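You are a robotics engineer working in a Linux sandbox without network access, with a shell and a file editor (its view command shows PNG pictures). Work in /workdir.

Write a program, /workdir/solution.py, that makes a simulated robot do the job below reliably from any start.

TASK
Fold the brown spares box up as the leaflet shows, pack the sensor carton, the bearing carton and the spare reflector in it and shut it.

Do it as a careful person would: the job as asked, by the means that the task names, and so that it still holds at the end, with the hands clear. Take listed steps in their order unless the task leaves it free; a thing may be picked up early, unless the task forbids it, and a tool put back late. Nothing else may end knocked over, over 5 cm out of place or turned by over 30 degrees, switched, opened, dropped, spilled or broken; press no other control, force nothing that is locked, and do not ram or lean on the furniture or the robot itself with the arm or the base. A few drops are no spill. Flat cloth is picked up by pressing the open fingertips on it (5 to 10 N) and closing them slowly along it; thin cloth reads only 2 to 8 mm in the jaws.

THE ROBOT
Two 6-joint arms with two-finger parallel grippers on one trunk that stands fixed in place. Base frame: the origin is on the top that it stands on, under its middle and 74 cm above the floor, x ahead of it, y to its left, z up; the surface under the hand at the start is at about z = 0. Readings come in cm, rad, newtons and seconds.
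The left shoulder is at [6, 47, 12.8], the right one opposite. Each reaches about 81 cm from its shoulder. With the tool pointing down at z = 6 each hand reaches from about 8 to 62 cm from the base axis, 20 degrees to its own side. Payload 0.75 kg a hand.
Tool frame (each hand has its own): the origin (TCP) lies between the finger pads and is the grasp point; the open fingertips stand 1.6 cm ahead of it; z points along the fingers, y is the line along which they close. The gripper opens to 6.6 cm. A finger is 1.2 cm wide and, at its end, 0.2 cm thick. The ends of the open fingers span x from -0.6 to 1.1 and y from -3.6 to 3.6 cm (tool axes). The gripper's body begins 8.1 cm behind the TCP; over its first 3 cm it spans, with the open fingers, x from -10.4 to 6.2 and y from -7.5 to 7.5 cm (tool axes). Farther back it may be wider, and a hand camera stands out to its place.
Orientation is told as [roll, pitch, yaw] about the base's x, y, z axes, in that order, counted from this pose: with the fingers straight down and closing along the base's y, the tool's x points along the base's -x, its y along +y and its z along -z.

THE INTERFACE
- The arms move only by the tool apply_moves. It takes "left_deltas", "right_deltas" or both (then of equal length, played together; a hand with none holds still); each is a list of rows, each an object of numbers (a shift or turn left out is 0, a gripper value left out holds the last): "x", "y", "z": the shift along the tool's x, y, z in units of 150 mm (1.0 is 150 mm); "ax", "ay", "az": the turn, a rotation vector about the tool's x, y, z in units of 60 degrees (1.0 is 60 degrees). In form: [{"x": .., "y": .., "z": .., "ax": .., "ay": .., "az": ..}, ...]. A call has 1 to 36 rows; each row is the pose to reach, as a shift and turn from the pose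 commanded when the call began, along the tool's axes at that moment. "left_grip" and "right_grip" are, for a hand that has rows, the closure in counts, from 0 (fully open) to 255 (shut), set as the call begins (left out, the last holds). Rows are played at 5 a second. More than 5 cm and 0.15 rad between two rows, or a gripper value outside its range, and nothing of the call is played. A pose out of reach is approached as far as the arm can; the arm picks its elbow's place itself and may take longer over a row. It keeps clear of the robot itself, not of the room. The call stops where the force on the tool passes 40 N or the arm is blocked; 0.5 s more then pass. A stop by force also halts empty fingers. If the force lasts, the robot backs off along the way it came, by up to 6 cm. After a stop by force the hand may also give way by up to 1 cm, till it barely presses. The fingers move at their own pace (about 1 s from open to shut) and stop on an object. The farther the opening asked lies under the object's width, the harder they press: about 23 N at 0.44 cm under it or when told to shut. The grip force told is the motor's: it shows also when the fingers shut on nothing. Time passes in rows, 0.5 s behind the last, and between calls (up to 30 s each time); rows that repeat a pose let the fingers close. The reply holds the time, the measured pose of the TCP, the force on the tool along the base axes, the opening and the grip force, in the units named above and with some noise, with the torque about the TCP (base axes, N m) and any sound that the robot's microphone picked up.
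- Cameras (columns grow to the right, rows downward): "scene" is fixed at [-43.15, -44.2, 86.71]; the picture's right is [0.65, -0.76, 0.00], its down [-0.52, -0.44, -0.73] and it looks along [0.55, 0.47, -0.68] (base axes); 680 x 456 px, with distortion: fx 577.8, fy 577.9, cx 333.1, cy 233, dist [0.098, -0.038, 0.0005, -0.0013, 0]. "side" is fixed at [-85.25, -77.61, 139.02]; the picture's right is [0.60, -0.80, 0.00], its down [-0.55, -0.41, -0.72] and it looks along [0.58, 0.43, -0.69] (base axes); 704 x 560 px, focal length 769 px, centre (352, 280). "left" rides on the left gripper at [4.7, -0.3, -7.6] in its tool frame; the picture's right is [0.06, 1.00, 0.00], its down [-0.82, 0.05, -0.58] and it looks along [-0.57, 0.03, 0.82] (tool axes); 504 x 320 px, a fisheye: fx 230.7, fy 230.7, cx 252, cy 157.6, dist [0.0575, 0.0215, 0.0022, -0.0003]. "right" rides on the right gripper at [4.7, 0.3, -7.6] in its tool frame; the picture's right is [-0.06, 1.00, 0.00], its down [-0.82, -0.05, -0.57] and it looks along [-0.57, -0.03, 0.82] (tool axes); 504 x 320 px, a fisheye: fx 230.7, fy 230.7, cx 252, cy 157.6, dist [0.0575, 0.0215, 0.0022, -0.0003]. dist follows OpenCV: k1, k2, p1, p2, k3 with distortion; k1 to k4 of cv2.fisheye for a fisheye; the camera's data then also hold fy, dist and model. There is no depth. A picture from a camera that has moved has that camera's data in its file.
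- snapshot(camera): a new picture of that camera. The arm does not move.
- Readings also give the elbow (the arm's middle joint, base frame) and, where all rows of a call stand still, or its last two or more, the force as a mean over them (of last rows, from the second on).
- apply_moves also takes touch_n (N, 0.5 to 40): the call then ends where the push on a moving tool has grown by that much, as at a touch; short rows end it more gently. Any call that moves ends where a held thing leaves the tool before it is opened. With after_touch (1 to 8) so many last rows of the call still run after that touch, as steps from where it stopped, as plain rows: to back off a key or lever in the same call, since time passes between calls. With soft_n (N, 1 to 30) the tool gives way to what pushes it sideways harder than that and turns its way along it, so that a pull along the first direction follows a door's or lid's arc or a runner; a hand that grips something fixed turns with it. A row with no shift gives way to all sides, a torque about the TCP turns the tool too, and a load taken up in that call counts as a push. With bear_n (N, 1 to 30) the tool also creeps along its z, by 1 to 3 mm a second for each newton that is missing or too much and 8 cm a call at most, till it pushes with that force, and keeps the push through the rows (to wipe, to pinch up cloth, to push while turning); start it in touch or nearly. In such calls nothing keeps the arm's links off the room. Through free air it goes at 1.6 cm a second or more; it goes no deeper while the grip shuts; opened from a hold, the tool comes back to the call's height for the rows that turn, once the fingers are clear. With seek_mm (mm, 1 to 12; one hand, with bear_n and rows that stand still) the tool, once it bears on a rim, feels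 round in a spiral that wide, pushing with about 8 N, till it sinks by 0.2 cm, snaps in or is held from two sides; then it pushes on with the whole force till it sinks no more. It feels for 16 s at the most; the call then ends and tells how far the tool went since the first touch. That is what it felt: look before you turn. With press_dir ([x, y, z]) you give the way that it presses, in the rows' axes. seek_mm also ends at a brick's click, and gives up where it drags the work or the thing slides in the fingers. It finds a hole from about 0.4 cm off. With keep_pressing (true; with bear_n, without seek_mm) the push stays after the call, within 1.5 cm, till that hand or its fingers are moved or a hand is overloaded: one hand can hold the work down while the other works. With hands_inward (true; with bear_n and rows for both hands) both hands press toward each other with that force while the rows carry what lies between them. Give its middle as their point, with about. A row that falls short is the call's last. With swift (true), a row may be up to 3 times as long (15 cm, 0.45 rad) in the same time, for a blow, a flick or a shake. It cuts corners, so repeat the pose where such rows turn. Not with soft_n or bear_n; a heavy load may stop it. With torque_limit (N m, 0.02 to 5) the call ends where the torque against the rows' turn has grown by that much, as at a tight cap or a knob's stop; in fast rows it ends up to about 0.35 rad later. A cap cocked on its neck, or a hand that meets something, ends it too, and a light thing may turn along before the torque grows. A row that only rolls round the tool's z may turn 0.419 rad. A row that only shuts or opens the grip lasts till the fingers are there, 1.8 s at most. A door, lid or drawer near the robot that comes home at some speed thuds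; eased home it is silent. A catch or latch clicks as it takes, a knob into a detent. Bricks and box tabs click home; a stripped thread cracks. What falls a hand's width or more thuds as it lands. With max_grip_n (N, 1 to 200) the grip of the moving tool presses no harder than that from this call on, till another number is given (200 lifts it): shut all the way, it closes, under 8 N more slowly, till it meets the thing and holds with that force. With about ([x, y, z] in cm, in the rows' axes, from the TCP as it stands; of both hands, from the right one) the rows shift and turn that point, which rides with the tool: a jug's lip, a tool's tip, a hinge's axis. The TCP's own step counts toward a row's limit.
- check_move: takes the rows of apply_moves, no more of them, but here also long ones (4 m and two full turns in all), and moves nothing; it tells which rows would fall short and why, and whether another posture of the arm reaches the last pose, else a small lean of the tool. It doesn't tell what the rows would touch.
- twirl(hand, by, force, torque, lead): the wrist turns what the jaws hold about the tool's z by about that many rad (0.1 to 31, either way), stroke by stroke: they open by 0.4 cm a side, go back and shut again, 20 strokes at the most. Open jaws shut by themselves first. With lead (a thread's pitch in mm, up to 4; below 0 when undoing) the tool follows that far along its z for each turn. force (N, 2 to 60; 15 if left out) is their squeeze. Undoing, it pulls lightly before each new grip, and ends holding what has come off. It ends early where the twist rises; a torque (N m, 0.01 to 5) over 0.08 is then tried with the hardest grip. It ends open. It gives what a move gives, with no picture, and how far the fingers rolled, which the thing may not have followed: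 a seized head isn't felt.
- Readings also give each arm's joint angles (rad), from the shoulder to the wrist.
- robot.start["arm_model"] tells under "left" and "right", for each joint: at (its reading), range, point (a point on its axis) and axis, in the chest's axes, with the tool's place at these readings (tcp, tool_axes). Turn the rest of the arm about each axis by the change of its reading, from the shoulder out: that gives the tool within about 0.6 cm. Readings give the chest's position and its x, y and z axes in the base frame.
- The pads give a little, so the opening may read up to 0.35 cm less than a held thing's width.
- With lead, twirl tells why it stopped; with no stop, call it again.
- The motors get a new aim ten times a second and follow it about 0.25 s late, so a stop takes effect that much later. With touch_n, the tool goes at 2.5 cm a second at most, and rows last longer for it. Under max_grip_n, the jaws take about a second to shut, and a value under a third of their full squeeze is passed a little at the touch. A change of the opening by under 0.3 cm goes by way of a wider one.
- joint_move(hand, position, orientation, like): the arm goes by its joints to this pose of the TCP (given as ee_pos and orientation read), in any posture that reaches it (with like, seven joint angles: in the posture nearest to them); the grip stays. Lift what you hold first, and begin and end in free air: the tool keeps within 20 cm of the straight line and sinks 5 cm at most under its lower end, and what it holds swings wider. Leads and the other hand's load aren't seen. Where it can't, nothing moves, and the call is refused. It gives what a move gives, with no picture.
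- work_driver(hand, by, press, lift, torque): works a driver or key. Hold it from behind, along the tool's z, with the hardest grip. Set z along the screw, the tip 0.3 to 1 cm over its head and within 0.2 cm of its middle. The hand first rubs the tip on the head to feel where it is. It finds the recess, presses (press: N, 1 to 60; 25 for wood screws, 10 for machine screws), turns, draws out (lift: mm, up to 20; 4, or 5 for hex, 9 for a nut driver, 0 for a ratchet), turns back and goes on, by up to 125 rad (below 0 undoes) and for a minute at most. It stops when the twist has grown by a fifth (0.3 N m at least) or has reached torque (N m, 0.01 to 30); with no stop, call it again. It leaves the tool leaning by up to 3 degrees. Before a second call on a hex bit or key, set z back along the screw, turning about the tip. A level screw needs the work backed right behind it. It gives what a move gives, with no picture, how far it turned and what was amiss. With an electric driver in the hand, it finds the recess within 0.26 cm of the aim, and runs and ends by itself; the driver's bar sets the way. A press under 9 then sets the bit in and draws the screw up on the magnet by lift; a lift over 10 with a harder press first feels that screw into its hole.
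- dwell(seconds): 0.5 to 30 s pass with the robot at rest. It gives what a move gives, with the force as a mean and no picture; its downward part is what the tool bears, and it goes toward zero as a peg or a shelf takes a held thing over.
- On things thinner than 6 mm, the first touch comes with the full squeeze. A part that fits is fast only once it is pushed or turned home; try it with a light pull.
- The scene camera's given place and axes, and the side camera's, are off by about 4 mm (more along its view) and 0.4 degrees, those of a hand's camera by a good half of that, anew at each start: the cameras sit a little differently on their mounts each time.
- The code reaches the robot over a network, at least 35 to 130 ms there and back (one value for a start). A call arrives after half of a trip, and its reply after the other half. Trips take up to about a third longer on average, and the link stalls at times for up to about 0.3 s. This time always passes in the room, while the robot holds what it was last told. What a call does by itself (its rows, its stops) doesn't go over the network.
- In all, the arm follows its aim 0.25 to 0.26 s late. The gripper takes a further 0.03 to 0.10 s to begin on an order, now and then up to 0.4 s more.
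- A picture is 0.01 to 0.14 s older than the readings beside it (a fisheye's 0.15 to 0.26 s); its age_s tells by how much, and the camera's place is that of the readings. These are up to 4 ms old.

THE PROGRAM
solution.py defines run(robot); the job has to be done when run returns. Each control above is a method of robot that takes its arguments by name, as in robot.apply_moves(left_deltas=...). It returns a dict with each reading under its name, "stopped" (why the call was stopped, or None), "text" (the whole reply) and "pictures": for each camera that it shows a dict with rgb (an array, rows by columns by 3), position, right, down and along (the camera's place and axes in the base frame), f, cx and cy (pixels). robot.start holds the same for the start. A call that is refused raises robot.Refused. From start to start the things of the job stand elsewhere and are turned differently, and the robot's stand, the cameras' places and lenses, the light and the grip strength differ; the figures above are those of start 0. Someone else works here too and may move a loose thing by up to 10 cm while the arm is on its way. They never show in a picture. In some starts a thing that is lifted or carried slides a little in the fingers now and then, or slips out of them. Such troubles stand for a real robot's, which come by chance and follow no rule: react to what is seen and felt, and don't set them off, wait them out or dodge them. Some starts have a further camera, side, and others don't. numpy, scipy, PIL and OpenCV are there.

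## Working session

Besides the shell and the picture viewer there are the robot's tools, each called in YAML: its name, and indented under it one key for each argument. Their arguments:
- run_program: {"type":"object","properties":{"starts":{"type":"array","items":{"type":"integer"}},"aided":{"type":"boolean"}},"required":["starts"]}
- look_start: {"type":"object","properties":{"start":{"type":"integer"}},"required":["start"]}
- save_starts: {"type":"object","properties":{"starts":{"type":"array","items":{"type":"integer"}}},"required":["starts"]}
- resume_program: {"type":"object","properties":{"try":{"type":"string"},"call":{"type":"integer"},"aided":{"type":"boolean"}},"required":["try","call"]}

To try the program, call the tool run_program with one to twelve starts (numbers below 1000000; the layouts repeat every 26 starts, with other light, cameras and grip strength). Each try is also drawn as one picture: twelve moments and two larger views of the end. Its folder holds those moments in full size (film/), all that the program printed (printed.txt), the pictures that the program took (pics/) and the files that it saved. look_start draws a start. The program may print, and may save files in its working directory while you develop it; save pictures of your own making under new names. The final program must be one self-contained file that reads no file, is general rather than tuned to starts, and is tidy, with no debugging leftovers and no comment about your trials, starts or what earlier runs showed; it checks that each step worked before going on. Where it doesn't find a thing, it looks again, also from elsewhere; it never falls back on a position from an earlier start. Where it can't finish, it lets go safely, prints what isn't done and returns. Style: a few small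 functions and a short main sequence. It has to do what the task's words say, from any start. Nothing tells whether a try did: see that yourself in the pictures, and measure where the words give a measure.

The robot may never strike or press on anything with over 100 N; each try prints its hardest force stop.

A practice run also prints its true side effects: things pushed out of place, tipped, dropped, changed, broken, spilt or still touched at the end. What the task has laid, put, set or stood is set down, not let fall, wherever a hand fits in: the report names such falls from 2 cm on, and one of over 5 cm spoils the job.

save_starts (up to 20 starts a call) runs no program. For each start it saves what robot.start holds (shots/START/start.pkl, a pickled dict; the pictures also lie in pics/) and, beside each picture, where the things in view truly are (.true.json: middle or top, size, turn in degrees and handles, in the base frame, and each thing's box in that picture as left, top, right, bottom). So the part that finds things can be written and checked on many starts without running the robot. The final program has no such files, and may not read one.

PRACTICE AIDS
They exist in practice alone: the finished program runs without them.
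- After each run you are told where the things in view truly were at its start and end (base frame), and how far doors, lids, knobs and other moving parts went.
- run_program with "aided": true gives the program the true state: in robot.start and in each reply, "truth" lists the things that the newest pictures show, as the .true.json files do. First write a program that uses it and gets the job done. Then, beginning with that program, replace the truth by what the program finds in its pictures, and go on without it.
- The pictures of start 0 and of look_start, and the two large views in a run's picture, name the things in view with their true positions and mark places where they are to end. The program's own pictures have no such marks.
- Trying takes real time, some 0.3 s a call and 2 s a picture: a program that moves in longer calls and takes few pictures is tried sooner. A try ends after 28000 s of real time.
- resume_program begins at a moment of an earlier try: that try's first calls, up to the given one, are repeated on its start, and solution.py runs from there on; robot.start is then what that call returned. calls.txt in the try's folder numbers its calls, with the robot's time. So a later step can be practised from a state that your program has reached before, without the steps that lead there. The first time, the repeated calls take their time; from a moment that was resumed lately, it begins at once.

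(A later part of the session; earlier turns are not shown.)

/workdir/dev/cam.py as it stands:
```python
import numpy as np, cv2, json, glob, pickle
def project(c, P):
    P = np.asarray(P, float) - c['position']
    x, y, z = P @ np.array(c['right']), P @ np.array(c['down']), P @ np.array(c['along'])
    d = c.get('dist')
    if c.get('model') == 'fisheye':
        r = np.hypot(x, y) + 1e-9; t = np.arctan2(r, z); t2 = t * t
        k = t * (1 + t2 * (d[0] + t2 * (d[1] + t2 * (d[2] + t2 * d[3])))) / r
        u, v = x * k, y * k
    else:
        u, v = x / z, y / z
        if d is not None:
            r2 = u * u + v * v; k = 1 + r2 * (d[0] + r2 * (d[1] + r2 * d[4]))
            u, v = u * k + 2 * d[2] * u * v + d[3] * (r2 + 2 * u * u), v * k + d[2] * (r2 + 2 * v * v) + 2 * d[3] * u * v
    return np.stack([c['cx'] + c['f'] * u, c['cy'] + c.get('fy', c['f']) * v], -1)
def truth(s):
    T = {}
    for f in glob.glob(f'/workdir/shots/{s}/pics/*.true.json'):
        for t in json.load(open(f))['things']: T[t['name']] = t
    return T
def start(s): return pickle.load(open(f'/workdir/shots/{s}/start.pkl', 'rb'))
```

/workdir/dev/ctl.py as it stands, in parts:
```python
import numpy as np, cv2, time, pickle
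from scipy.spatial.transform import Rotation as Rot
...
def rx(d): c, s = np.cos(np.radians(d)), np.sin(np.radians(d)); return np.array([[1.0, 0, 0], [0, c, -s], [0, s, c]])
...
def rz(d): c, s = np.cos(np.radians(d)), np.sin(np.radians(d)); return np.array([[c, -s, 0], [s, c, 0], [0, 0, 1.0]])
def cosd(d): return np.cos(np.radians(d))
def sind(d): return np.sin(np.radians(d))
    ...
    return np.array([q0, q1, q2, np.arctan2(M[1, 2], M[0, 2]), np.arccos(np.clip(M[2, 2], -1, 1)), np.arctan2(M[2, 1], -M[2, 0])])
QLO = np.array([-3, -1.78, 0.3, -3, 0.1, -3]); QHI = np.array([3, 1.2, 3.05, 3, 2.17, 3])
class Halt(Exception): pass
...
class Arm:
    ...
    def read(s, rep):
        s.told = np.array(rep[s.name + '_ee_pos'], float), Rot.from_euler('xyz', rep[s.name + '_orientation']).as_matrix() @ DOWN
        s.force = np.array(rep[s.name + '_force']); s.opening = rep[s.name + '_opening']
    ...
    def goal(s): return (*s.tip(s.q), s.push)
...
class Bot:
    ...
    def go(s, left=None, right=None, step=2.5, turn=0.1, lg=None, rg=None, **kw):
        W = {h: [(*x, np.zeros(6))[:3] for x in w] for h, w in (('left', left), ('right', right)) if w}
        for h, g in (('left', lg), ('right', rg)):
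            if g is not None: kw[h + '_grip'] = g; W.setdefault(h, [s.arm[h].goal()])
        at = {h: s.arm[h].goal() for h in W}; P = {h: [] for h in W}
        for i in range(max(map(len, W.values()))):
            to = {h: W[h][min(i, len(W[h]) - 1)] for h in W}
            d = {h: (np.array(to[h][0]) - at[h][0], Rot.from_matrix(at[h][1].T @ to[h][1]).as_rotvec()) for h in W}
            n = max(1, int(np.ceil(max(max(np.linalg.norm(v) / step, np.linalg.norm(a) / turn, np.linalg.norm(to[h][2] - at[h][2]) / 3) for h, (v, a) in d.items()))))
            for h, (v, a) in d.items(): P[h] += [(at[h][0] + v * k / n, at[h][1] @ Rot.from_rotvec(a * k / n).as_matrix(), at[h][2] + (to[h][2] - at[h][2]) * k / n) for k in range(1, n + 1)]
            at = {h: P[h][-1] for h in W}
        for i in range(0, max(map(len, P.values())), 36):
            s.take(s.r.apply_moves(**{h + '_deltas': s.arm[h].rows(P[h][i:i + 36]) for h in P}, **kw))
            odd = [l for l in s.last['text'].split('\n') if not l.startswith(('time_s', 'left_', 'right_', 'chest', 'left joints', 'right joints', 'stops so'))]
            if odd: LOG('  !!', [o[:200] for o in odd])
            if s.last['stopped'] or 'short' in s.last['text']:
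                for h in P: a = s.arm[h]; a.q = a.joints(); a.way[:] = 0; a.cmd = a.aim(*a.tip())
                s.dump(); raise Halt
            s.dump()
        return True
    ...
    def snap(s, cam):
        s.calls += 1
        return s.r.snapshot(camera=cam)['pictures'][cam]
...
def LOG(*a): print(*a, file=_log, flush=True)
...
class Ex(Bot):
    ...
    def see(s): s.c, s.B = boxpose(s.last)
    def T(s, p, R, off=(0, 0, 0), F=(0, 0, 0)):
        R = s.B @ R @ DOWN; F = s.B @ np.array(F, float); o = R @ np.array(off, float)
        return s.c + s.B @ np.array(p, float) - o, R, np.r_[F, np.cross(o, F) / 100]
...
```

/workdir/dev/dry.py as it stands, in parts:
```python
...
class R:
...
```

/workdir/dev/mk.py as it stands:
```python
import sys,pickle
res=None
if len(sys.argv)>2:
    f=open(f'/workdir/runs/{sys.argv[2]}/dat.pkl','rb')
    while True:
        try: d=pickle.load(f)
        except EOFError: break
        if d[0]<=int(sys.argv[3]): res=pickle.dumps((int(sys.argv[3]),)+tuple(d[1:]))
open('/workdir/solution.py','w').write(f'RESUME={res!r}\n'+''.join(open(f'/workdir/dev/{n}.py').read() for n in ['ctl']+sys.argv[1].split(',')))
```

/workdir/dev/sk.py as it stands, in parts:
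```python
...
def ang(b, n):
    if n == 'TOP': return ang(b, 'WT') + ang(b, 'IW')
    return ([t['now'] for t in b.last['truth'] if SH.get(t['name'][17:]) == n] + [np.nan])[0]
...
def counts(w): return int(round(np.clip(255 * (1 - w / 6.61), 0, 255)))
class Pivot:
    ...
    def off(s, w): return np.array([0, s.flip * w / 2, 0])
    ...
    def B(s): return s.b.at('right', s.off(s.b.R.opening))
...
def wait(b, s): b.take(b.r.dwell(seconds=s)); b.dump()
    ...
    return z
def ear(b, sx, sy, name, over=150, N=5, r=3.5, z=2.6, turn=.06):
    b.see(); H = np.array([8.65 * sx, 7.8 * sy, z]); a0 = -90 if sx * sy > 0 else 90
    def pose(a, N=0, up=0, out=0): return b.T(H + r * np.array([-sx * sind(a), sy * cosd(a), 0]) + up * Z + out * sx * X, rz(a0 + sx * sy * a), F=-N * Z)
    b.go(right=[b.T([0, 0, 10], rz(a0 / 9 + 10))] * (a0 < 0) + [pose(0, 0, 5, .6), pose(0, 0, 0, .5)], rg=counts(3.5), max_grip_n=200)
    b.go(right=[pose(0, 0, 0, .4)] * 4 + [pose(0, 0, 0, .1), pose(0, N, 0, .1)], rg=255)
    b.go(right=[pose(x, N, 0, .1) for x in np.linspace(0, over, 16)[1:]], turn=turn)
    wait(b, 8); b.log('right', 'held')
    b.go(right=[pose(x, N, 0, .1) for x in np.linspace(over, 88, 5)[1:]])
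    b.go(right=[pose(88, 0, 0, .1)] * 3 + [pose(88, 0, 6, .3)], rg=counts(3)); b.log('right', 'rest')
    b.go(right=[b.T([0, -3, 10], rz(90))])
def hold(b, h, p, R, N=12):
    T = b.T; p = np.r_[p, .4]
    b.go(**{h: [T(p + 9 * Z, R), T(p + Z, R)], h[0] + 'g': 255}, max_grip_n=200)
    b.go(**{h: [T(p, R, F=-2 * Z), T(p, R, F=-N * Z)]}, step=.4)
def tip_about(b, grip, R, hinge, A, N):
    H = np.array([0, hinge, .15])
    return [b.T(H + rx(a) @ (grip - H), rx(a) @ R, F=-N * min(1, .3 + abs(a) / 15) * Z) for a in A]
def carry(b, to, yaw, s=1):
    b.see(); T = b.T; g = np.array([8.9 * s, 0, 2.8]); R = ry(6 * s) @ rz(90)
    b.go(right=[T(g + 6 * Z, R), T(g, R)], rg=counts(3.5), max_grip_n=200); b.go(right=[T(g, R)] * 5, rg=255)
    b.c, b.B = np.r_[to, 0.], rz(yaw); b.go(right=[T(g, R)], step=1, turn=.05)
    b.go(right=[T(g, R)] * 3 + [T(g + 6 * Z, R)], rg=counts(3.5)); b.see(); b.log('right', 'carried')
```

```bash
cd /workdir; grep -h -E "S[+-]=1[3-9][0-9]" runs/02*/log.txt | cut -c1-200 | head -30; grep -l -E "S[+-]=1[4-9][0-9]" runs/0*/log.txt; grep -n "HALF" -A6 dev/trk0.py | head -20
```

```text
65 150 r [-5.62 -4.8   2.51] e [-0.19 -0.26  0.11] F [-6 -8 20] box [15.5, -16.8, 0.1] 8 t0 S+=18 S-=146 FE-=-25 BE-=-25 FW=1
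66 held r [-5.42 -4.78  2.24] e [ 0.01 -0.26 -0.15] F [-5 -2  8] box [15.6, -16.8, 0.2] 8 t0 S+=18 S-=151 FE-=-47 BE-=-47 FW=1
71 140 r [ 5.71 -4.9   2.72] e [-0.12 -0.38 -0.18] F [8 1 6] box [15.3, -16.8, 0.2] 7 t0 S+=138 S-=90 FE+=-5 FE-=-24 BE+=-5 BE-=-24
72 170 r [ 5.79 -4.61  1.92] e [ 0.86 -0.02  0.68] F [ 1 -9 28] box [15.3, -16.8, 0.1] 7 t0 S+=148 S-=90 FE+=-30 FE-=-24 BE+=-30 BE-=-24
73 held r [ 5.47 -4.56  1.41] e [ 0.54 -0.01  0.2 ] F [ 5 -1 18] box [15.3, -16.8, 0.1] 7 t0 S+=160 S-=90 FE+=-76 FE-=-24 BE+=-76 BE-=-24
runs/028_start0/log.txt
5:HALF=[(0,18.35),(3.1,18.35),(3.3,18.6),(6.3,18.6),(6.5,18.35),(8.15,18.35),(8.4,13.65),None,(8.95,13.8),(12.2,13.8),(13.3,11.8),(13.3,7.8),None,(13.45,7.8),(13.45,-7.8),None,(13.3,-7.8),(13.3,-11.3),(12.2,-13.2),(8.95,-13.2),None,(8.3,-13.45),(9.3,-13.85),(10.3,-14.9),(11.3,-16.4),(12.17,-18),(12.17,-26.1),(8.25,-27.65),None,(7.7,-28.3),(6.5,-32.25),(0,-32.25)]
6-def outline(step=0.5):
7-    P,N=[],[]
8:    for a,b in zip(HALF[:-1],HALF[1:]):
9-        if a is None or b is None: continue
10-        a,b=np.array(a),np.array(b);L=np.linalg.norm(b-a);n=int((L-0.4)/step)
11-        for k in range(n):
12-            p=a+(b-a)*(0.2+(L-.4)*(k+.5)/n)/L; d=(b-a)/L
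13-            for s in (1,-1): P.append([s*p[0],p[1],0.3]); N.append([-s*d[1],d[0],0])
14-    return np.array(P),np.array(N)
```

```bash
cd /workdir && cat > dev/e20.py <<'E'
def main(robot):
    b = Ex(robot); T = b.T; RH = rx(28) @ rz(90)
    def log(tag): b.log('left', f'{tag} {b.L.opening} g{b.last["left_grasp_force"]}', [0, -b.L.opening / 2, 0])
    b.go(left=[T([0, 7.85, 1.2], rx(-2))] * 5, lg=counts(1.15)); log('ease')
    b.go(right=[T([7, -2, 9], RH), T([7, 7.5, 7], RH)]); b.log('right', 'over'); b.snap('right')
    for N in (2, 5, 8, 12, 16):
        b.go(right=[T([7, 7.5, 5.5], RH, F=-N * Z)] * 6, step=.3); b.log('right', N)
    b.go(right=[T([7, 7.5, 7], RH), T([7, -2, 9], RH)]); log('off')
    b.go(left=[b.L.goal()] * 4, lg=counts(1.8)); log('test')
    b.go(left=[b.L.goal()] * 4, lg=counts(2.6)); log('test'); b.snap('left')
E
python dev/mk.py sk,e20 036_start0 139
```

```text
(no output)
```

resume_program:
  try: "036_start0"
  call: 139
  aided: true

```text
start 0: the program ran to its end; ended at 494 s after 2 calls; force stops 0; side effects: spares box front is still touched; spares box inner is still touched; picture: runs/037_start0/film.png
truly, at the start (base frame, cm): brown spares box middle [19.5, -9.6, 0.2], turned -175.0 degrees; sensor carton middle [10.7, 32.7, 1.5], turned -14.0 degrees; brown spares box inside top [19.5, -9.7, 0.3], turned -175.0 degrees; bearing carton middle [8.3, 25.0, 1.4], turned -14.0 degrees; spare reflector middle [5.9, 17.4, 1.3], turned -21.0 degrees; orange wiper middle [35.2, 45.7, 1.9], its own corners [[25.3, 43.6, 2.6], [26.5, 51.3, 0.1], [45.1, 55.6, 0.1], [32.3, 41.2, 1.0]], 28% lying open; brown spares box lid flap middle [22.2, -39.7, 0.2], turned to 0.0 degrees (shut 90.0, open 0.0);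 brown spares box left lid wing middle [31.4, -29.5, 0.2], turned to 0.0 degrees (shut 90.0, open 0.0); blue t-shirt middle [57.2, 47.6, 4.6], its own corners (two of the hem, then the upper outer ends) [[47.3, 51.9, 0.2], [50.5, 50.0, 0.1], [47.5, 43.6, 3.1], [47.5, 45.1, 0.4]], the middle of its top edge [63.0, 45.4, 7.9], 13% lying open; brown spares box lid middle [21.3, -30.1, 0.2], turned to 0.0 degrees (shut 90.0, open 0.0); brown spares box left back ear middle [31.4, -19.0, 0.2], turned to 0.0 degrees (shut 90.0, open 0.0); brown spares box right lid wing middle [11.4, -31.3, 0.2], turned to 0.0 degrees (shut 90.0, open 0.0); brown spares box back wall middle [20.4, -20.1, 0.2], turned to -0.0 degrees (shut 90.0, open 0.0); spares tray middle [8.3, 25.0, 0.7], turned -17.0 degrees; brown spares box left side middle [30.5, -8.6, 0.2], turned to 0.0 degrees (shut 90.0, open 0.0); leaflet middle [48.7, -5.2, 13.3], turned -106.0 degrees
truly, at the end (base frame, cm): brown spares box middle [18.0, -11.2, 0.6], turned 179.0 degrees; sensor carton middle [10.7, 32.7, 1.5], turned -14.0 degrees; brown spares box inside top [18.0, -11.4, 0.7], turned 179.0 degrees; bearing carton middle [8.3, 25.0, 1.4], turned -14.0 degrees; spare reflector middle [5.9, 17.4, 1.3], turned -21.0 degrees; brown spares box front wall middle [18.2, -3.2, 3.3], turned to 90.5 degrees (shut 90.0, open 0.0); brown spares box inner wall middle [18.2, -3.9, 3.6], turned to 120.8 degrees (shut 90.0, open 0.0); brown spares box wall top middle [18.2, -3.6, 5.8], turned to 55.0 degrees (shut 90.0, open 0.0); brown spares box right front ear middle [12.4, -3.4, 3.3], turned to 89.9 degrees (shut 90.0, open 0.0); brown spares box left front ear middle [24.0, -3.7, 3.3], turned to 89.9 degrees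 (shut 90.0, open 0.0); brown spares box left side middle [26.7, -11.6, 3.0], turned to 87.7 degrees (shut 90.0, open 0.0); brown spares box right side middle [9.3, -11.1, 3.0], turned to 87.7 degrees (shut 90.0, open 0.0); brown spares box left back ear middle [23.8, -19.4, 2.8], turned to 87.6 degrees (shut 90.0, open 0.0); brown spares box right back ear middle [11.8, -19.1, 2.8], turned to 87.5 degrees (shut 90.0, open 0.0); brown spares box back wall middle [17.7, -21.8, 0.3], turned to 0.5 degrees (shut 90.0, open 0.0); leaflet middle [48.7, -5.2, 13.3], turned -106.0 degrees
truly, parts that move: brown spares box lid flap turns from 90 (shut) to 0 (open) degrees: 0 at the start, 0 to 0 on the way, 0 at the end; brown spares box left lid wing turns from 90 (shut) to 0 (open) degrees: 0 at the start, 0 to 0.1 on the way, 0.1 at the end; brown spares box lid turns from 90 (shut) to 0 (open) degrees: 0 at the start, -0.3 to 0.1 on the way, 0.1 at the end; brown spares box left back ear turns from 90 (shut) to 0 (open) degrees: 0 at the start, 0 to 87.8 on the way, 87.6 at the end; brown spares box right lid wing turns from 90 (shut) to 0 (open) degrees: 0 at the start, 0 to 0.1 on the way, 0.1 at the end; brown spares box back wall turns from 90 (shut) to 0 (open) degrees: -0 at the start, -1.2 to 0.5 on the way, 0.5 at the end; brown spares box left side turns from 90 (shut) to 0 (open) degrees: 0 at the start, 0 to 87.8 on the way, 87.7 at the end; brown spares box wall top turns from 90 (shut) to 0 (open) degrees: 34 at the start, 34 to 59.2 on the way, 55 at the end
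```

```bash
cd /workdir && ./lg
```

```text
140 ease 1.19 g3.8 l [0.02 7.43 1.03] e [ 0.03  0.17 -0.19] F [ 1 -4 -1] box [18.0, -11.4, 0.8] -1 t1 S+=88 S-=88 FE-=90 BE+=88 BE-=88 FW=90 WT=56 IW=119 BW=-1
  !! ['right hand out of reach, approached as far as the arm can: row 11 (row 11: the arm would meet the other arm; short by 1.5 cm and 0.0 rad)']
```

```bash
cd /workdir && python - <<'E'
s=open('dev/sk.py').read()
a=s.index('def ear('); z=s.index('def hold(')
s=s[:a]+'''def overfold(b, sx, name, back=4., end=2.2, t=-42, N=14):
    b.see(); P = Pivot(b, 90 - 90 * sx, sx); c = np.array([sx * (8.65 - back), 0, .3])
    b.go(right=[P.pose(c + 8 * Z, 0, 6.6), P.pose(c + .6 * Z, 0, 6.6)], rg=0, max_grip_n=200)
    b.go(right=[P.pose(c, 0, 6.6, 3), P.pose(c, 0, 6.6, N)], step=.3); LOG(P.B())
    b.go(right=[P.pose(c, 0, w, N) for w in (5.6, 4.6, 4.6)] + [P.pose(c, x, 4.6, N) for x in np.linspace(0, t, 8)], rg=counts(4.6)); b.log('right', b.R.opening, P.off(b.R.opening))
    for w in (3.8, 3, end):
        b.go(right=[P.pose(c, t, w, N)] * 3, rg=counts(w)); b.log('right', b.R.opening, P.off(b.R.opening))
    wait(b, 8); b.log('right', b.R.opening, P.off(b.R.opening))
    b.go(right=[P.pose(c, t, w, 8) for w in (3.4, 4.6, 4.6)] + [P.pose(c, x, 4.6, 8) for x in np.linspace(t, 0, 8)], rg=counts(4.6))
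    b.go(right=[P.pose(c, 0, w, 4) for w in (5.6, 6.6)] + [P.pose(c + 8 * Z, 0, 6.6)], rg=0); b.log('right', 'rest')
def ear(b, sx, sy, name, over=150, N=1, r=3.5, z=2.6, turn=.1, keep=False):
    b.see(); H = np.array([8.65 * sx, 7.8 * sy, z]); a0 = -90 if sx * sy > 0 else 90; s = np.nan_to_num(ang(b, name))
    def pose(a, N=0, up=0, out=0): return b.T(H + r * np.array([-sx * sind(a), sy * cosd(a), 0]) + up * Z + out * sx * X, rz(a0 + sx * sy * max(a, 0)), F=-N * Z)
    b.go(right=[b.T([0, 0, 10], rz(a0 / 9 + 10))] * (a0 < 0) + [pose(s, 0, 5), pose(s)], rg=counts(4), max_grip_n=200)
    b.go(right=[pose(s)] * 4 + [pose(0, N)], rg=255)
    b.go(right=[pose(x, N) for x in np.linspace(0, over, 16)[1:]], turn=turn)
    wait(b, 8); b.log('right', 'held')
    b.go(right=[pose(x, N) for x in np.linspace(over, 88, 5)[1:]])
    if keep: return
    b.go(right=[pose(88)] * 3 + [pose(88, 0, 6)], rg=counts(3))
    b.go(right=[b.T([0, -3, 10], rz(90))])
'''+s[z:]
open('dev/sk.py','w').write(s)
E
cat > dev/e21.py <<'E'
def front(b):
    b.see(); T = b.T; u = lambda a: np.array([0, cosd(a), sind(a)]); H = np.array([0, 8.15, .15]); K = np.array([0, 7.6, 5.0]); hp = [0, -3.8, .4]; RH = rx(28) @ rz(90)
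    def P(p, t, w, F=(0, 0, 0)): return T(p, rx(-t), [0, -w / 2, 0], F)
    def log(tag): b.log('left', f'{tag} {b.L.opening}', [0, -b.L.opening / 2, 0])
    hold(b, 'right', hp[:2], RH)
    b.go(left=[P([0, 24, 16], 25, 0)], lg=255); b.go(left=[P([0, 19.3, 7], 28, 0), P([0, 17.5, 2.6], 28, 0)])
    for A in ((18, 28, 38, 48), (58, 68, 77, 85)):
        b.go(left=[P(H + 8.6 * u(a), 28, 0, 2 * u(a + 90) - 1 * cosd(a) * u(a)) for a in A], step=.8); log(A[-1])
    b.go(left=[P(H + 8.2 * u(88), 24, w, -2 * Y) for w in (0, 1.5, 3, 4.5, 6, 6)], lg=counts(6)); log('open')
    for A, t in (((100, 115, 130), 24), ((145, 160, 175), 20)):
        b.go(left=[P(K + 2.8 * u(a), t, 6, 5 * u(a + 90) - Y) for a in A], step=.5); log(A[-1])
    b.go(right=[T([0, -5, 9], RH), T([0, -15, 15], rx(10) @ rz(90))]); log('alone')
    b.go(left=[P(K + 2.8 * u(175), 6, 6, 5 * u(265) - Y)]); log('up')
    for A in ((190, 205), (218, 230), (240, 250)):
        W = [.9 - 2.8 * cosd(a) for a in A]
        b.go(left=[P(K + 2.8 * u(a), 3, w, -5 * Z) for a, w in zip(A, W)], step=.4, lg=counts(W[-1])); log(A[-1])
    b.go(left=[P([0, 8.3 - w, 1.8], 2, w, -3 * Z) for w in (1.6, 1.2, 1.1, 1.1)], lg=255); log('shut'); wait(b, 6); log('shut')
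    b.go(left=[T([0, 7.8, 1.7], rx(-2))] * 3, lg=counts(2)); log('rest')
def main(robot):
    b = Ex(robot); T = b.T
    overfold(b, 1, 'S+'); overfold(b, -1, 'S-')
    hold(b, 'left', [-6.5, 16.5], rx(-30), 10)
    for sx, sy, name in ((1, 1, 'FE+'), (1, -1, 'BE+'), (-1, -1, 'BE-')): ear(b, sx, sy, name)
    b.go(left=[T([-6.5, 18, 6], rx(-30))]); hold(b, 'left', [7, 16.5], rx(-30), 10); ear(b, -1, 1, 'FE-', keep=True)
    b.go(left=[T([7, 18, 6], rx(-30)), T([0, 45, 20], rx(-10))])
    g = np.array([-5.15, 7.8, 2.6])
    b.go(right=tip_about(b, g, np.eye(3), 8.15, np.linspace(0, -45, 10), 5)); wait(b, 8); b.log('right', b.R.opening)
    b.go(right=tip_about(b, g, np.eye(3), 8.15, np.linspace(-40, 0, 9), 3))
    b.go(right=[T(g, rz(0))] * 3 + [T(g + 7 * Z, rz(0)), T([0, 0, 10], rz(90))], rg=counts(3)); b.log('right', 'rest')
    carry(b, [17, -13], 0); front(b); b.snap('scene')
E
python dev/mk.py sk,e21 029_start0 68; ./lg runs/029_start0 | head -12; python dev/dry.py 17 -16 0 | tail -5
```

```text
17 S- G9 5.83/1 F21 5.74/18 F16 5.71/18 | rest box [16.0, -17.3, 0.2] 6 t0 S-=5
22 S- G9 5.74/6 F16 4.44/46 F8 4.41/47 | rest box [17.0, -17.3, 0.2] 6 t0 S-=23
27 S- G14 4.09/25 F17 3.89/71 F16 3.86/72 | rest box [16.9, -17.2, 0.2] 7 t0 S-=39
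33 S- G20 0.20/86 F18 0.26/130 F17 0.23/132 | rest box [15.9, -17.0, 0.2] 8 t0 S-=78
44 S+ G9 5.57/1 F11 5.51/18 F12 5.48/18 | rest box [15.6, -17.3, 0.2] 8 t0 S+=5 S-=78
49 S+ G9 5.16/6 F10 4.47/48 F17 4.47/48 | rest box [15.2, -17.3, 0.2] 7 t0 S+=23 S-=78
54 S+ G14 3.97/26 F13 3.86/72 F18 3.86/72 | rest box [15.1, -17.4, 0.2] 7 t0 S+=38 S-=78
60 S+ G20 0.20/86 F12 0.23/131 F18 0.23/132 | rest box [14.6, -17.6, 0.2] 8 t0 S+=79 S-=78
70 FE+ 0.2 r [ 8.78 11.09  2.27] e [ 0.03 -0.21 -0.33] F [3 4 4] box [20.2, -18.1, 0.2] 6 t1 S+=90 S-=78 FW=1 BW=-1
71 0.2 r [6.07 9.76 2.27] e [-0.   -0.29 -0.33] F [1 2 5] box [20.2, -18.2, 0.2] 6 t0 S+=90 S-=78 FE+=50 FW=1 BW=-1
72 0.2 r [5.03 7.05 2.31] e [-0.27 -0.14 -0.29] F [1 2 4] box [20.2, -18.3, 0.2] 7 t0 S+=90 S-=78 FE+=99 FW=1
73 0.2 r [6.79 4.61 2.32] e [-0.21 -0.16 -0.28] F [1 3 3] box [21.3, -19.1, 0.2] 13 t0 S+=90 S-=78 FE+=143 FW=1
32 left q4 0.30
33 left q4 0.30
34 left q4 0.30
35 left q4 0.30
calls 35 ['LIMIT right [  8.35 -27.3    2.6 ] [ 1.45 -0.32  2.57  0.    0.88  3.02]\n']
```

```bash
cd /workdir && sed -i 's/QLO = np.array(\[-3, -1.78, 0.3, -3, 0.1, -3\]); QHI = np.array(\[3, 1.2, 3.05, 3, 2.17, 3\])/QLO = np.array([-3, -1.78, 0.3, -3, 0.1, -3.05]); QHI = np.array([3, 1.2, 3.05, 3, 2.17, 3.05])/' dev/ctl.py && python dev/mk.py sk,e21 029_start0 68; python dev/dry.py 20 -18 6 | grep -v q4 | tail -5
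```

```text
49 left leaflet 32.1
55 right leaflet 31.9
56 right leaflet 31.9
67 gap 2.5
calls 76 []
```

resume_program:
  try: "029_start0"
  call: 68
  aided: true

```text
start 0: the program ran to its end; ended at 273 s after 6 calls; force stops 0; side effects: spares box left side is still touched; picture: runs/038_start0/film.png
truly, at the start (base frame, cm): brown spares box middle [19.5, -9.6, 0.2], turned -175.0 degrees; sensor carton middle [10.7, 32.7, 1.5], turned -14.0 degrees; brown spares box inside top [19.5, -9.7, 0.3], turned -175.0 degrees; bearing carton middle [8.3, 25.0, 1.4], turned -14.0 degrees; spare reflector middle [5.9, 17.4, 1.3], turned -21.0 degrees; orange wiper middle [35.2, 45.7, 1.9], its own corners [[25.3, 43.6, 2.6], [26.5, 51.3, 0.1], [45.1, 55.6, 0.1], [32.3, 41.2, 1.0]], 28% lying open; brown spares box lid flap middle [22.2, -39.7, 0.2], turned to 0.0 degrees (shut 90.0, open 0.0); brown spares box left lid wing middle [31.4, -29.5, 0.2], turned to 0.0 degrees (shut 90.0, open 0.0); blue t-shirt middle [57.2, 47.6, 4.6], its own corners (two of the hem, then the upper outer ends) [[47.3, 51.9, 0.2], [50.5, 50.0, 0.1], [47.5, 43.6, 3.1], [47.5, 45.1, 0.4]], the middle of its top edge [63.0, 45.4, 7.9], 13% lying open; brown spares box lid middle [21.3, -30.1, 0.2], turned to 0.0 degrees (shut 90.0, open 0.0); brown spares box left back ear middle [31.4, -19.0, 0.2], turned to 0.0 degrees (shut 90.0, open 0.0); brown spares box right lid wing middle [11.4, -31.3, 0.2], turned to 0.0 degrees (shut 90.0, open 0.0); brown spares box back wall middle [20.4, -20.1, 0.2], turned to -0.0 degrees (shut 90.0, open 0.0); spares tray middle [8.3, 25.0, 0.7], turned -17.0 degrees; brown spares box left side middle [30.5, -8.6,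 0.2], turned to 0.0 degrees (shut 90.0, open 0.0); leaflet middle [48.7, -5.2, 13.3], turned -106.0 degrees
truly, at the end (base frame, cm): brown spares box middle [20.0, -18.0, 0.2], turned -174.0 degrees; sensor carton middle [10.7, 32.7, 1.5], turned -14.0 degrees; brown spares box inside top [20.0, -18.1, 0.3], turned -174.0 degrees; bearing carton middle [8.3, 25.0, 1.4], turned -14.0 degrees; spare reflector middle [5.9, 17.4, 1.3], turned -21.0 degrees; brown spares box left side middle [27.0, -17.2, 1.9], turned to 134.2 degrees (shut 90.0, open 0.0); brown spares box left back ear middle [28.1, -27.7, 1.9], turned to -1.3 degrees (shut 90.0, open 0.0); brown spares box left front ear middle [25.9, -6.5, 1.9], turned to -1.3 degrees (shut 90.0, open 0.0); brown spares box back wall middle [21.1, -28.5, 0.2], turned to 0.1 degrees (shut 90.0, open 0.0); brown spares box front wall middle [18.9, -7.4, 0.2], turned to 0.1 degrees (shut 90.0, open 0.0); brown spares box right side middle [10.9, -18.9, 2.5], turned to 77.7 degrees (shut 90.0, open 0.0); brown spares box wall top middle [18.6, -4.7, 0.2], turned to -0.0 degrees (shut 90.0, open 0.0); brown spares box inner wall middle [18.3, -2.0, 0.2], turned to -0.0 degrees (shut 90.0, open 0.0); brown spares box right back ear middle [12.0, -29.4, 2.5], turned to 0.1 degrees (shut 90.0, open 0.0); brown spares box right front ear middle [9.8, -8.2, 2.5], turned to -0.1 degrees (shut 90.0, open 0.0); brown spares box lid middle [22.2, -38.5, 0.2], turned to -0.1 degrees (shut 90.0, open 0.0)
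truly, parts that move: brown spares box lid flap turns from 90 (shut) to 0 (open) degrees: 0 at the start, 0 to 0 on the way, 0 at the end; brown spares box left lid wing turns from 90 (shut) to 0 (open) degrees: 0 at the start, 0 to 0 on the way, 0 at the end; brown spares box lid turns from 90 (shut) to 0 (open) degrees: 0 at the start, -0.1 to 0 on the way, -0.1 at the end; brown spares box left back ear turns from 90 (shut) to 0 (open) degrees: 0 at the start, -1.3 to 0.1 on the way, -1.3 at the end; brown spares box right lid wing turns from 90 (shut) to 0 (open) degrees: 0 at the start, 0 to 0 on the way, 0 at the end; brown spares box back wall turns from 90 (shut) to 0 (open) degrees: -0 at the start, -0 to 0.1 on the way, 0.1 at the end; brown spares box left side turns from 90 (shut) to 0 (open) degrees: 0 at the start, 0 to 134.3 on the way, 134.2 at the end; brown spares box right side turns from 90 (shut) to 0 (open) degrees: 77.7 at the start, 77.7 to 77.7 on the way, 77.7 at the end
```

```bash
cd /workdir && ./lg "" 7000
```

```text
[ 4.55 -0.39  0.21]
71 4.41 r [ 4.6  -0.57  0.21] e [-0.12 -0.56 -0.16] F [-3 -2 22] box [20.0, -18.0, 0.2] 6 t0 S+=111 S-=78
72 3.57 r [ 4.68 -0.55  0.22] e [-0.06 -0.52 -0.16] F [ 0 -1 22] box [20.1, -17.9, 0.2] 6 t0 S+=121 S-=78
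73 2.84 r [ 4.71 -0.58  0.19] e [-0.01 -0.56 -0.16] F [-1 -2 19] box [20.1, -17.9, 0.2] 6 t0 S+=131 S-=78
  !! ['stopped in row 3 (right hand): the held thing left the tool; the commanded pose is now the measured one']
```

```bash
cd /workdir && python - <<'E'
s=open('dev/ctl.py').read()
s=s.replace("""        for i in range(0, max(map(len, P.values())), 36):
""","""        i = -36
        while (i := i + 36) < max(map(len, P.values())):
""").replace("""            if s.last['stopped'] or 'short'""","""            if 'left the tool' in s.last['text']:
                for h in P: s.arm[h].cmd = s.arm[h].told
                i += int(re.search(r'stopped in row (\\d+)', s.last['text'])[1]) - 37
            elif s.last['stopped'] or 'short'""").replace("time, pickle","time, pickle, re")
open('dev/ctl.py','w').write(s)
E
python dev/mk.py sk,e21 029_start0 68
```

```text
(no output)
```

resume_program:
  try: "029_start0"
  call: 68
  aided: true

```text
start 0: the program ran to its end; ended at 311 s after 17 calls; force stops 1, the hardest at 40 N; side effects: spares box right side is still touched; picture: runs/039_start0/film.png
truly, at the start (base frame, cm): brown spares box middle [19.5, -9.6, 0.2], turned -175.0 degrees; sensor carton middle [10.7, 32.7, 1.5], turned -14.0 degrees; brown spares box inside top [19.5, -9.7, 0.3], turned -175.0 degrees; bearing carton middle [8.3, 25.0, 1.4], turned -14.0 degrees; spare reflector middle [5.9, 17.4, 1.3], turned -21.0 degrees; orange wiper middle [35.2, 45.7, 1.9], its own corners [[25.3, 43.6, 2.6], [26.5, 51.3, 0.1], [45.1, 55.6, 0.1], [32.3, 41.2, 1.0]], 28% lying open; brown spares box lid flap middle [22.2, -39.7, 0.2], turned to 0.0 degrees (shut 90.0, open 0.0); brown spares box left lid wing middle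 [31.4, -29.5, 0.2], turned to 0.0 degrees (shut 90.0, open 0.0); blue t-shirt middle [57.2, 47.6, 4.6], its own corners (two of the hem, then the upper outer ends) [[47.3, 51.9, 0.2], [50.5, 50.0, 0.1], [47.5, 43.6, 3.1], [47.5, 45.1, 0.4]], the middle of its top edge [63.0, 45.4, 7.9], 13% lying open; brown spares box lid middle [21.3, -30.1, 0.2], turned to 0.0 degrees (shut 90.0, open 0.0); brown spares box left back ear middle [31.4, -19.0, 0.2], turned to 0.0 degrees (shut 90.0, open 0.0); brown spares box right lid wing middle [11.4, -31.3, 0.2], turned to 0.0 degrees (shut 90.0, open 0.0); brown spares box back wall middle [20.4, -20.1, 0.2], turned to -0.0 degrees (shut 90.0, open 0.0); spares tray middle [8.3, 25.0, 0.7], turned -17.0 degrees; brown spares box left side middle [30.5, -8.6, 0.2], turned to 0.0 degrees (shut 90.0, open 0.0); leaflet middle [48.7, -5.2, 13.3], turned -106.0 degrees
truly, at the end (base frame, cm): brown spares box middle [19.5, -17.9, 0.2], turned -174.0 degrees; sensor carton middle [10.7, 32.7, 1.5], turned -14.0 degrees; brown spares box inside top [19.6, -18.1, 0.3], turned -174.0 degrees; bearing carton middle [8.3, 25.0, 1.4], turned -14.0 degrees; spare reflector middle [5.9, 17.4, 1.3], turned -21.0 degrees; brown spares box right side middle [11.8, -18.8, 2.4], turned to 110.6 degrees (shut 90.0, open 0.0); brown spares box right back ear middle [13.0, -29.3, 2.4], turned to -0.1 degrees (shut 90.0, open 0.0); brown spares box right front ear middle [10.6, -8.1, 2.4], turned to -0.1 degrees (shut 90.0, open 0.0); brown spares box back wall middle [20.7, -28.5, 0.2], turned to 0.1 degrees (shut 90.0, open 0.0); brown spares box front wall middle [18.4, -7.4, 0.2], turned to 0.3 degrees (shut 90.0, open 0.0); brown spares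 box left side middle [28.5, -16.9, 2.5], turned to 81.7 degrees (shut 90.0, open 0.0); brown spares box wall top middle [18.0, -4.7, 0.2], turned to -0.0 degrees (shut 90.0, open 0.0); brown spares box inner wall middle [17.7, -2.0, 0.2], turned to -0.0 degrees (shut 90.0, open 0.0); brown spares box left back ear middle [29.7, -27.4, 2.5], turned to 0.2 degrees (shut 90.0, open 0.0); brown spares box left front ear middle [27.3, -6.3, 2.5], turned to 0.2 degrees (shut 90.0, open 0.0); brown spares box right lid wing middle [11.9, -39.9, 0.2], turned to 0.2 degrees (shut 90.0, open 0.0)
truly, parts that move: brown spares box lid flap turns from 90 (shut) to 0 (open) degrees: 0 at the start, 0 to 0 on the way, 0 at the end; brown spares box left lid wing turns from 90 (shut) to 0 (open) degrees: 0 at the start, 0 to 0 on the way, 0 at the end; brown spares box lid turns from 90 (shut) to 0 (open) degrees: 0 at the start, -0.1 to 0 on the way, -0.1 at the end; brown spares box left back ear turns from 90 (shut) to 0 (open) degrees: 0 at the start, -10.7 to 0.2 on the way, 0.2 at the end; brown spares box right lid wing turns from 90 (shut) to 0 (open) degrees: 0 at the start, 0 to 0.2 on the way, 0.2 at the end; brown spares box back wall turns from 90 (shut) to 0 (open) degrees: -0 at the start, -0 to 0.1 on the way, 0.1 at the end; brown spares box left side turns from 90 (shut) to 0 (open) degrees: 0 at the start, 0 to 139.3 on the way, 81.7 at the end; brown spares box right side turns from 90 (shut) to 0 (open) degrees: 77.7 at the start, 77.6 to 138.3 on the way, 110.6 at the end
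```

```bash
cd /workdir && ./lg "" 7000
```

```text
[ 4.55 -0.39  0.21]
71 4.41 r [ 4.6  -0.58  0.21] e [-0.12 -0.57 -0.15] F [-4 -3 22] box [20.0, -18.0, 0.2] 6 t0 S+=111 S-=78
72 3.57 r [ 4.69 -0.54  0.22] e [-0.05 -0.52 -0.15] F [ 0 -1 22] box [20.1, -17.9, 0.2] 6 t0 S+=121 S-=78
73 2.81 r [ 4.71 -0.57  0.18] e [-0.01 -0.55 -0.18] F [-1 -1 18] box [20.1, -17.9, 0.2] 6 t0 S+=132 S-=78 FE+=-1 BE+=-1
74 2.26 r [ 4.92 -0.54  0.24] e [ 0.28 -0.53 -0.03] F [ 2  3 15] box [20.1, -17.9, 0.2] 6 t0 S+=139 S-=78 FE+=-8 BE+=-8
75 2.2 r [ 4.96 -0.57  0.23] e [ 0.3  -0.56 -0.06] F [ 4  2 17] box [20.0, -18.0, 0.2] 6 t0 S+=139 S-=78 FE+=-11 BE+=-11
77 rest r [ 7.91 -0.17  8.12] e [-0.04 -0.17 -0.18] F [ 0  0 -1] box [19.3, -18.1, 0.2] 6 t0 S+=82 S-=78
[-4.8  -0.43  0.27]
80 4.38 r [-4.87 -0.38  0.28] e [-0.12 -0.36 -0.08] F [ 0 -2 16] box [19.3, -18.1, 0.2] 6 t0 S+=82 S-=112
81 3.51 r [-5.06 -0.31  0.3 ] e [-0.28 -0.29 -0.08] F [-3 -1 17] box [19.3, -18.1, 0.2] 6 t0 S+=82 S-=122
82 2.75 r [-5.15 -0.29  0.35] e [-0.39 -0.27 -0.01] F [-3 -2 19] box [19.3, -18.1, 0.2] 6 t0 S+=82 S-=132 FE-=-1 BE-=-1
83 2.12 r [-5.58 -0.26  0.4 ] e [-0.87 -0.26  0.1 ] F [-7 -1 21] box [19.3, -18.1, 0.2] 6 t0 S+=82 S-=138 FE-=-8 BE-=-8
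84 2.15 r [-5.53 -0.24  0.38] e [-0.84 -0.25  0.09] F [-6 -1 20] box [19.3, -18.1, 0.2] 6 t0 S+=82 S-=138 FE-=-8 BE-=-8
  !! ['stopped in row 3 (right hand): the force on the tool passed its limit at 40 N (the readings are from after the stop); the commanded pose is now the measured one']
```

```bash
cd /workdir; cat > dev/e22.py <<'E'
def main(robot):
    b = Ex(robot); T = b.T; u = lambda a: np.array([0, cosd(a), sind(a)]); H = np.array([0, 8.15, .15]); K = np.array([0, 8.1, 4.95]); RH = rx(28) @ rz(90)
    def P(p, t, w, F=(0, 0, 0)): return T(p, rx(-t), [0, -w / 2, 0], F)
    def log(tag, s=-1): b.log('left', f'{tag} {b.L.opening}', [0, s * b.L.opening / 2, 0])
    W = 2.3
    b.go(left=[P(H + 8.7 * u(88), 28, w, -2 * Y) for w in (0, 1.2, W, W)], lg=counts(W)); log('open')
    for A in ((100, 115, 130), (142, 154)):
        b.go(left=[P(K + 4 * u(a), 28, W, 5 * u(a + 90) - Y) for a in A], step=.5); log(A[-1])
    for a, N in ((158, 10), (168, 13), (180, 16)):
        b.go(left=[P(K + 1.7 * u(a) + .15 * Z, 28, -W, -N * Z - 2 * Y)] * 3, step=.5); log(a, 1)
    b.go(right=[T([0, -5, 9], RH), T([0, -15, 15], rx(10) @ rz(90))]); wait(b, 5); log('alone', 1); b.snap('left')
    b.go(left=[P(K + 1.7 * u(180) + .15 * Z, 2, -W, -15 * Z - Y)]); log('up', 1)
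    K = np.array([0, 7.45, 4.95])
    b.go(left=[P(K + 3.3 * u(180), 2, W, -6 * Z)]); log('ease')
    b.go(left=[P(K + 3.3 * u(180), 2, w, -6 * Z) for w in (3.4, 4.6, 4.6)], lg=counts(4.6)); log('wide')
    for A in ((190, 205), (218, 230), (240, 250)):
        W = [1. - 3.3 * cosd(a) for a in A]
        b.go(left=[P(K + 3.3 * u(a), 2, w, -5 * Z) for a, w in zip(A, W)], step=.4, lg=counts(W[-1])); log(A[-1])
    b.go(left=[P([0, 8.3 - w, 1.6], 2, w, -3 * Z) for w in (1.6, 1.2, 1.1, 1.1)], lg=255); log('shut'); wait(b, 6); log('shut')
    b.go(left=[T([0, 7.8, 1.7], rx(-2))] * 3, lg=counts(2)); log('rest')
E
python dev/mk.py sk,e22 034_start0 116
```

```text
(no output)
```

resume_program:
  try: "034_start0"
  call: 116
  aided: true

```text
start 0: the program ran to its end; ended at 468 s after 18 calls; force stops 0; side effects: none; picture: runs/040_start0/film.png
truly, at the start (base frame, cm): brown spares box middle [19.5, -9.6, 0.2], turned -175.0 degrees; sensor carton middle [10.7, 32.7, 1.5], turned -14.0 degrees; brown spares box inside top [19.5, -9.7, 0.3], turned -175.0 degrees; bearing carton middle [8.3, 25.0, 1.4], turned -14.0 degrees; spare reflector middle [5.9, 17.4, 1.3], turned -21.0 degrees; orange wiper middle [35.2, 45.7, 1.9], its own corners [[25.3, 43.6, 2.6], [26.5, 51.3, 0.1], [45.1, 55.6, 0.1], [32.3, 41.2, 1.0]], 28% lying open; brown spares box lid flap middle [22.2, -39.7, 0.2], turned to 0.0 degrees (shut 90.0, open 0.0); brown spares box left lid wing middle [31.4, -29.5, 0.2], turned to 0.0 degrees (shut 90.0, open 0.0); blue t-shirt middle [57.2, 47.6, 4.6], its own corners (two of the hem, then the upper outer ends) [[47.3, 51.9, 0.2], [50.5, 50.0, 0.1], [47.5, 43.6, 3.1], [47.5, 45.1, 0.4]], the middle of its top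 edge [63.0, 45.4, 7.9], 13% lying open; brown spares box lid middle [21.3, -30.1, 0.2], turned to 0.0 degrees (shut 90.0, open 0.0); brown spares box left back ear middle [31.4, -19.0, 0.2], turned to 0.0 degrees (shut 90.0, open 0.0); brown spares box right lid wing middle [11.4, -31.3, 0.2], turned to 0.0 degrees (shut 90.0, open 0.0); brown spares box back wall middle [20.4, -20.1, 0.2], turned to -0.0 degrees (shut 90.0, open 0.0); spares tray middle [8.3, 25.0, 0.7], turned -17.0 degrees; brown spares box left side middle [30.5, -8.6, 0.2], turned to 0.0 degrees (shut 90.0, open 0.0); leaflet middle [48.7, -5.2, 13.3], turned -106.0 degrees
truly, at the end (base frame, cm): brown spares box middle [16.9, -15.9, 0.2], turned 179.0 degrees; sensor carton middle [10.7, 32.7, 1.5], turned -14.0 degrees; brown spares box inside top [16.9, -16.1, 0.3], turned 179.0 degrees; bearing carton middle [8.3, 25.0, 1.4], turned -14.0 degrees; spare reflector middle [5.9, 17.4, 1.3], turned -21.0 degrees; brown spares box wall top middle [17.1, -4.3, 3.8], turned to 53.3 degrees (shut 90.0, open 0.0); brown spares box inner wall middle [17.1, -4.6, 6.4], turned to 0.5 degrees (shut 90.0, open 0.0); brown spares box front wall middle [17.1, -6.0, 1.8], turned to 42.7 degrees (shut 90.0, open 0.0); brown spares box left front ear middle [23.3, -8.0, 3.1], turned to 86.7 degrees (shut 90.0, open 0.0); brown spares box right front ear middle [10.8, -7.9, 3.1], turned to 86.8 degrees (shut 90.0, open 0.0); brown spares box left side middle [26.0, -16.1, 2.5], turned to 79.0 degrees (shut 90.0, open 0.0); brown spares box right side middle [7.8, -15.8, 2.5], turned to 79.0 degrees (shut 90.0, open 0.0); brown spares box left back ear middle [23.3, -24.0, 3.0], turned to 87.7 degrees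 (shut 90.0, open 0.0); brown spares box right back ear middle [10.4, -23.8, 3.0], turned to 87.6 degrees (shut 90.0, open 0.0); brown spares box back wall middle [16.8, -26.5, 0.2], turned to -0.0 degrees (shut 90.0, open 0.0); brown spares box lid middle [16.6, -36.6, 0.2], turned to 0.0 degrees (shut 90.0, open 0.0)
truly, parts that move: brown spares box lid flap turns from 90 (shut) to 0 (open) degrees: 0 at the start, 0 to 0 on the way, 0 at the end; brown spares box left lid wing turns from 90 (shut) to 0 (open) degrees: 0 at the start, 0 to 0 on the way, 0 at the end; brown spares box lid turns from 90 (shut) to 0 (open) degrees: 0 at the start, -0.1 to 0.1 on the way, 0 at the end; brown spares box left back ear turns from 90 (shut) to 0 (open) degrees: 0 at the start, 0 to 87.8 on the way, 87.7 at the end; brown spares box right lid wing turns from 90 (shut) to 0 (open) degrees: 0 at the start, -0.2 to 0 on the way, -0.1 at the end; brown spares box back wall turns from 90 (shut) to 0 (open) degrees: -0 at the start, -0.3 to 0.2 on the way, -0 at the end; brown spares box left side turns from 90 (shut) to 0 (open) degrees: 0 at the start, 0 to 91.6 on the way, 79 at the end; brown spares box right side turns from 90 (shut) to 0 (open) degrees: 79.1 at the start, 78.2 to 91.6 on the way, 79 at the end
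```

```bash
cd /workdir && ./lg "" 7000
```

```text
117 open 2.29 l [-0.25  8.4   9.09] e [-0.24 -0.07  0.24] F [ 1 -2  0] box [16.9, -12.8, 0.1] 0 t0 S+=79 S-=79 FE+=88 FE-=88 BE+=88 BE-=88 FW=85 WT=6 IW=5
118 130 2.32 l [-0.04  5.15  8.2 ] e [-0.03 -0.38  0.17] F [-1  4  4] box [16.9, -12.8, 0.1] 0 t0 S+=79 S-=79 FE+=108 FE-=108 BE+=88 BE-=88 FW=93 WT=24 IW=13
119 154 2.26 l [-0.07  4.23  6.95] e [-0.06 -0.3   0.24] F [0 5 9] box [16.9, -12.8, 0.1] 0 t0 S+=78 S-=78 FE+=112 FE-=112 BE+=88 BE-=88 FW=94 WT=47 IW=10
120 158 2.15 l [-0.05  6.15  5.77] e [-0.05 -0.3   0.01] F [ 1  1 13] box [16.9, -12.8, 0.1] 0 t0 S+=78 S-=78 FE+=109 FE-=108 BE+=88 BE-=88 FW=94 WT=52 IW=10
121 168 2.12 l [-0.05  6.11  5.53] e [-0.05 -0.25  0.04] F [-1  1 18] box [16.9, -12.8, 0.1] 0 t0 S+=80 S-=80 FE+=112 FE-=112 BE+=88 BE-=88 FW=93 WT=60 IW=10
122 180 2.12 l [0.01 6.09 5.41] e [ 0.01 -0.23  0.27] F [ 0  3 24] box [16.9, -12.8, 0.1] 0 t0 S+=82 S-=82 FE+=114 FE-=114 BE+=88 BE-=88 FW=93 WT=66 IW=9
124 alone 2.09 l [-0.01  6.08  5.19] e [-0.01 -0.23  0.04] F [ 1  1 23] box [16.9, -12.8, 0.2] 0 t0 S+=85 S-=85 FE+=116 FE-=116 BE+=88 BE-=88 FW=92 WT=76 IW=7
126 up 2.23 l [-0.08  6.15  4.87] e [-0.09 -0.21 -0.23] F [ 0  0 20] box [16.9, -12.8, 0.2] 0 t0 S+=92 S-=92 FE-=114 BE+=88 BE-=88 FW=88 WT=92 IW=5
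127 ease 2.26 l [-0.13  4.03  4.94] e [-0.12 -0.14 -0.01] F [ 0 -3 15] box [16.9, -12.8, 0.2] 0 t0 S+=92 S-=92 FE-=114 BE+=88 BE-=88 FW=88 WT=92 IW=5
128 wide 4.58 l [-0.33  4.72  4.77] e [-0.33  0.57 -0.14] F [ 1 -2  8] box [16.8, -12.8, 0.2] 0 t0 S+=86 S-=86 FE-=84 BE+=88 BE-=88 FW=52 WT=98 IW=6
129 205 4.18 l [-0.3   4.71  4.64] e [-0.3   0.35  1.09] F [-2  6 25] box [16.8, -12.9, 0.2] 0 t0 S+=90 S-=90 FE-=91 BE+=88 BE-=88 FW=55 WT=108 IW=2
130 230 3.07 l [-0.25  5.85  1.16] e [-0.25  0.5  -1.21] F [ 0 -5  1] box [17.0, -16.8, 0.2] 0 t0 S+=79 S-=79 FE-=87 BE+=88 BE-=88 FW=28 WT=57 IW=1
131 250 2.26 l [-0.26  6.48  1.19] e [-0.25  0.23 -0.64] F [ 0 -6  2] box [17.0, -16.3, 0.2] 0 t0 S+=79 S-=79 FE-=87 BE+=88 BE-=88 FW=28 WT=57 IW=1
132 shut 1.01 l [-0.17  6.79  2.49] e [-0.16 -0.46  0.88] F [ 1 -5  6] box [16.9, -16.1, 0.2] -1 t0 S+=79 S-=79 FE-=87 BE+=88 BE-=88 FW=49 WT=54
133 shut 0.99 l [-0.17  6.85  2.5 ] e [-0.17 -0.4   0.89] F [ 0 -6  6] box [16.9, -16.0, 0.2] -1 t0 S+=79 S-=79 FE-=87 BE+=88 BE-=88 FW=49 WT=53
134 rest 2.0 l [0.02 6.89 2.19] e [0.03 0.09 0.45] F [ 0 -1  0] box [16.9, -15.9, 0.2] -1 t0 S+=79 S-=79 FE-=87 BE+=88 BE-=88 FW=43 WT=53
```

```bash
cd /workdir; cat > dev/e23.py <<'E'
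def main(robot):
    b = Ex(robot); T = b.T; u = lambda a: np.array([0, cosd(a), sind(a)]); H = np.array([0, 8.15, .15]); K = np.array([0, 8.1, 4.95]); RH = rx(28) @ rz(90)
    def P(p, t, w, F=(0, 0, 0)): return T(p, rx(-t), [0, -w / 2, 0], F)
    def log(tag, s=-1): b.log('left', f'{tag} {b.L.opening}', [0, s * b.L.opening / 2, 0])
    W = 2.3
    b.go(left=[P(K + 3.9 * u(164), 2, W, -5 * Z - Y)], step=.3); log('ease')
    b.go(left=[P(K + 3.9 * u(164), 2, w, -5 * Z - Y) for w in (3.4, 4.4, 5.2, 5.2)], lg=counts(5.2)); log('wide')
    K = np.array([0, 7.45, 4.95])
    for A in ((175, 190), (200, 210), (220, 230), (240, 250)):
        W = [1.1 - 3.3 * cosd(a) + (a < 195) * .6 for a in A]
        b.go(left=[P(K + 3.3 * u(a), 4, w, -5 * Z) for a, w in zip(A, W)], step=.4, lg=counts(W[-1])); log(A[-1])
    b.go(left=[P([0, 8.3 - w, 1.6], 2, w, -3 * Z) for w in (1.6, 1.2, 1.1, 1.1)], lg=255); log('shut'); wait(b, 6); log('shut')
    b.go(left=[T([0, 7.8, 1.7], rx(-2))] * 3, lg=counts(2)); log('rest')
E
python dev/mk.py sk,e23 040_start0 126
```

```text
(no output)
```

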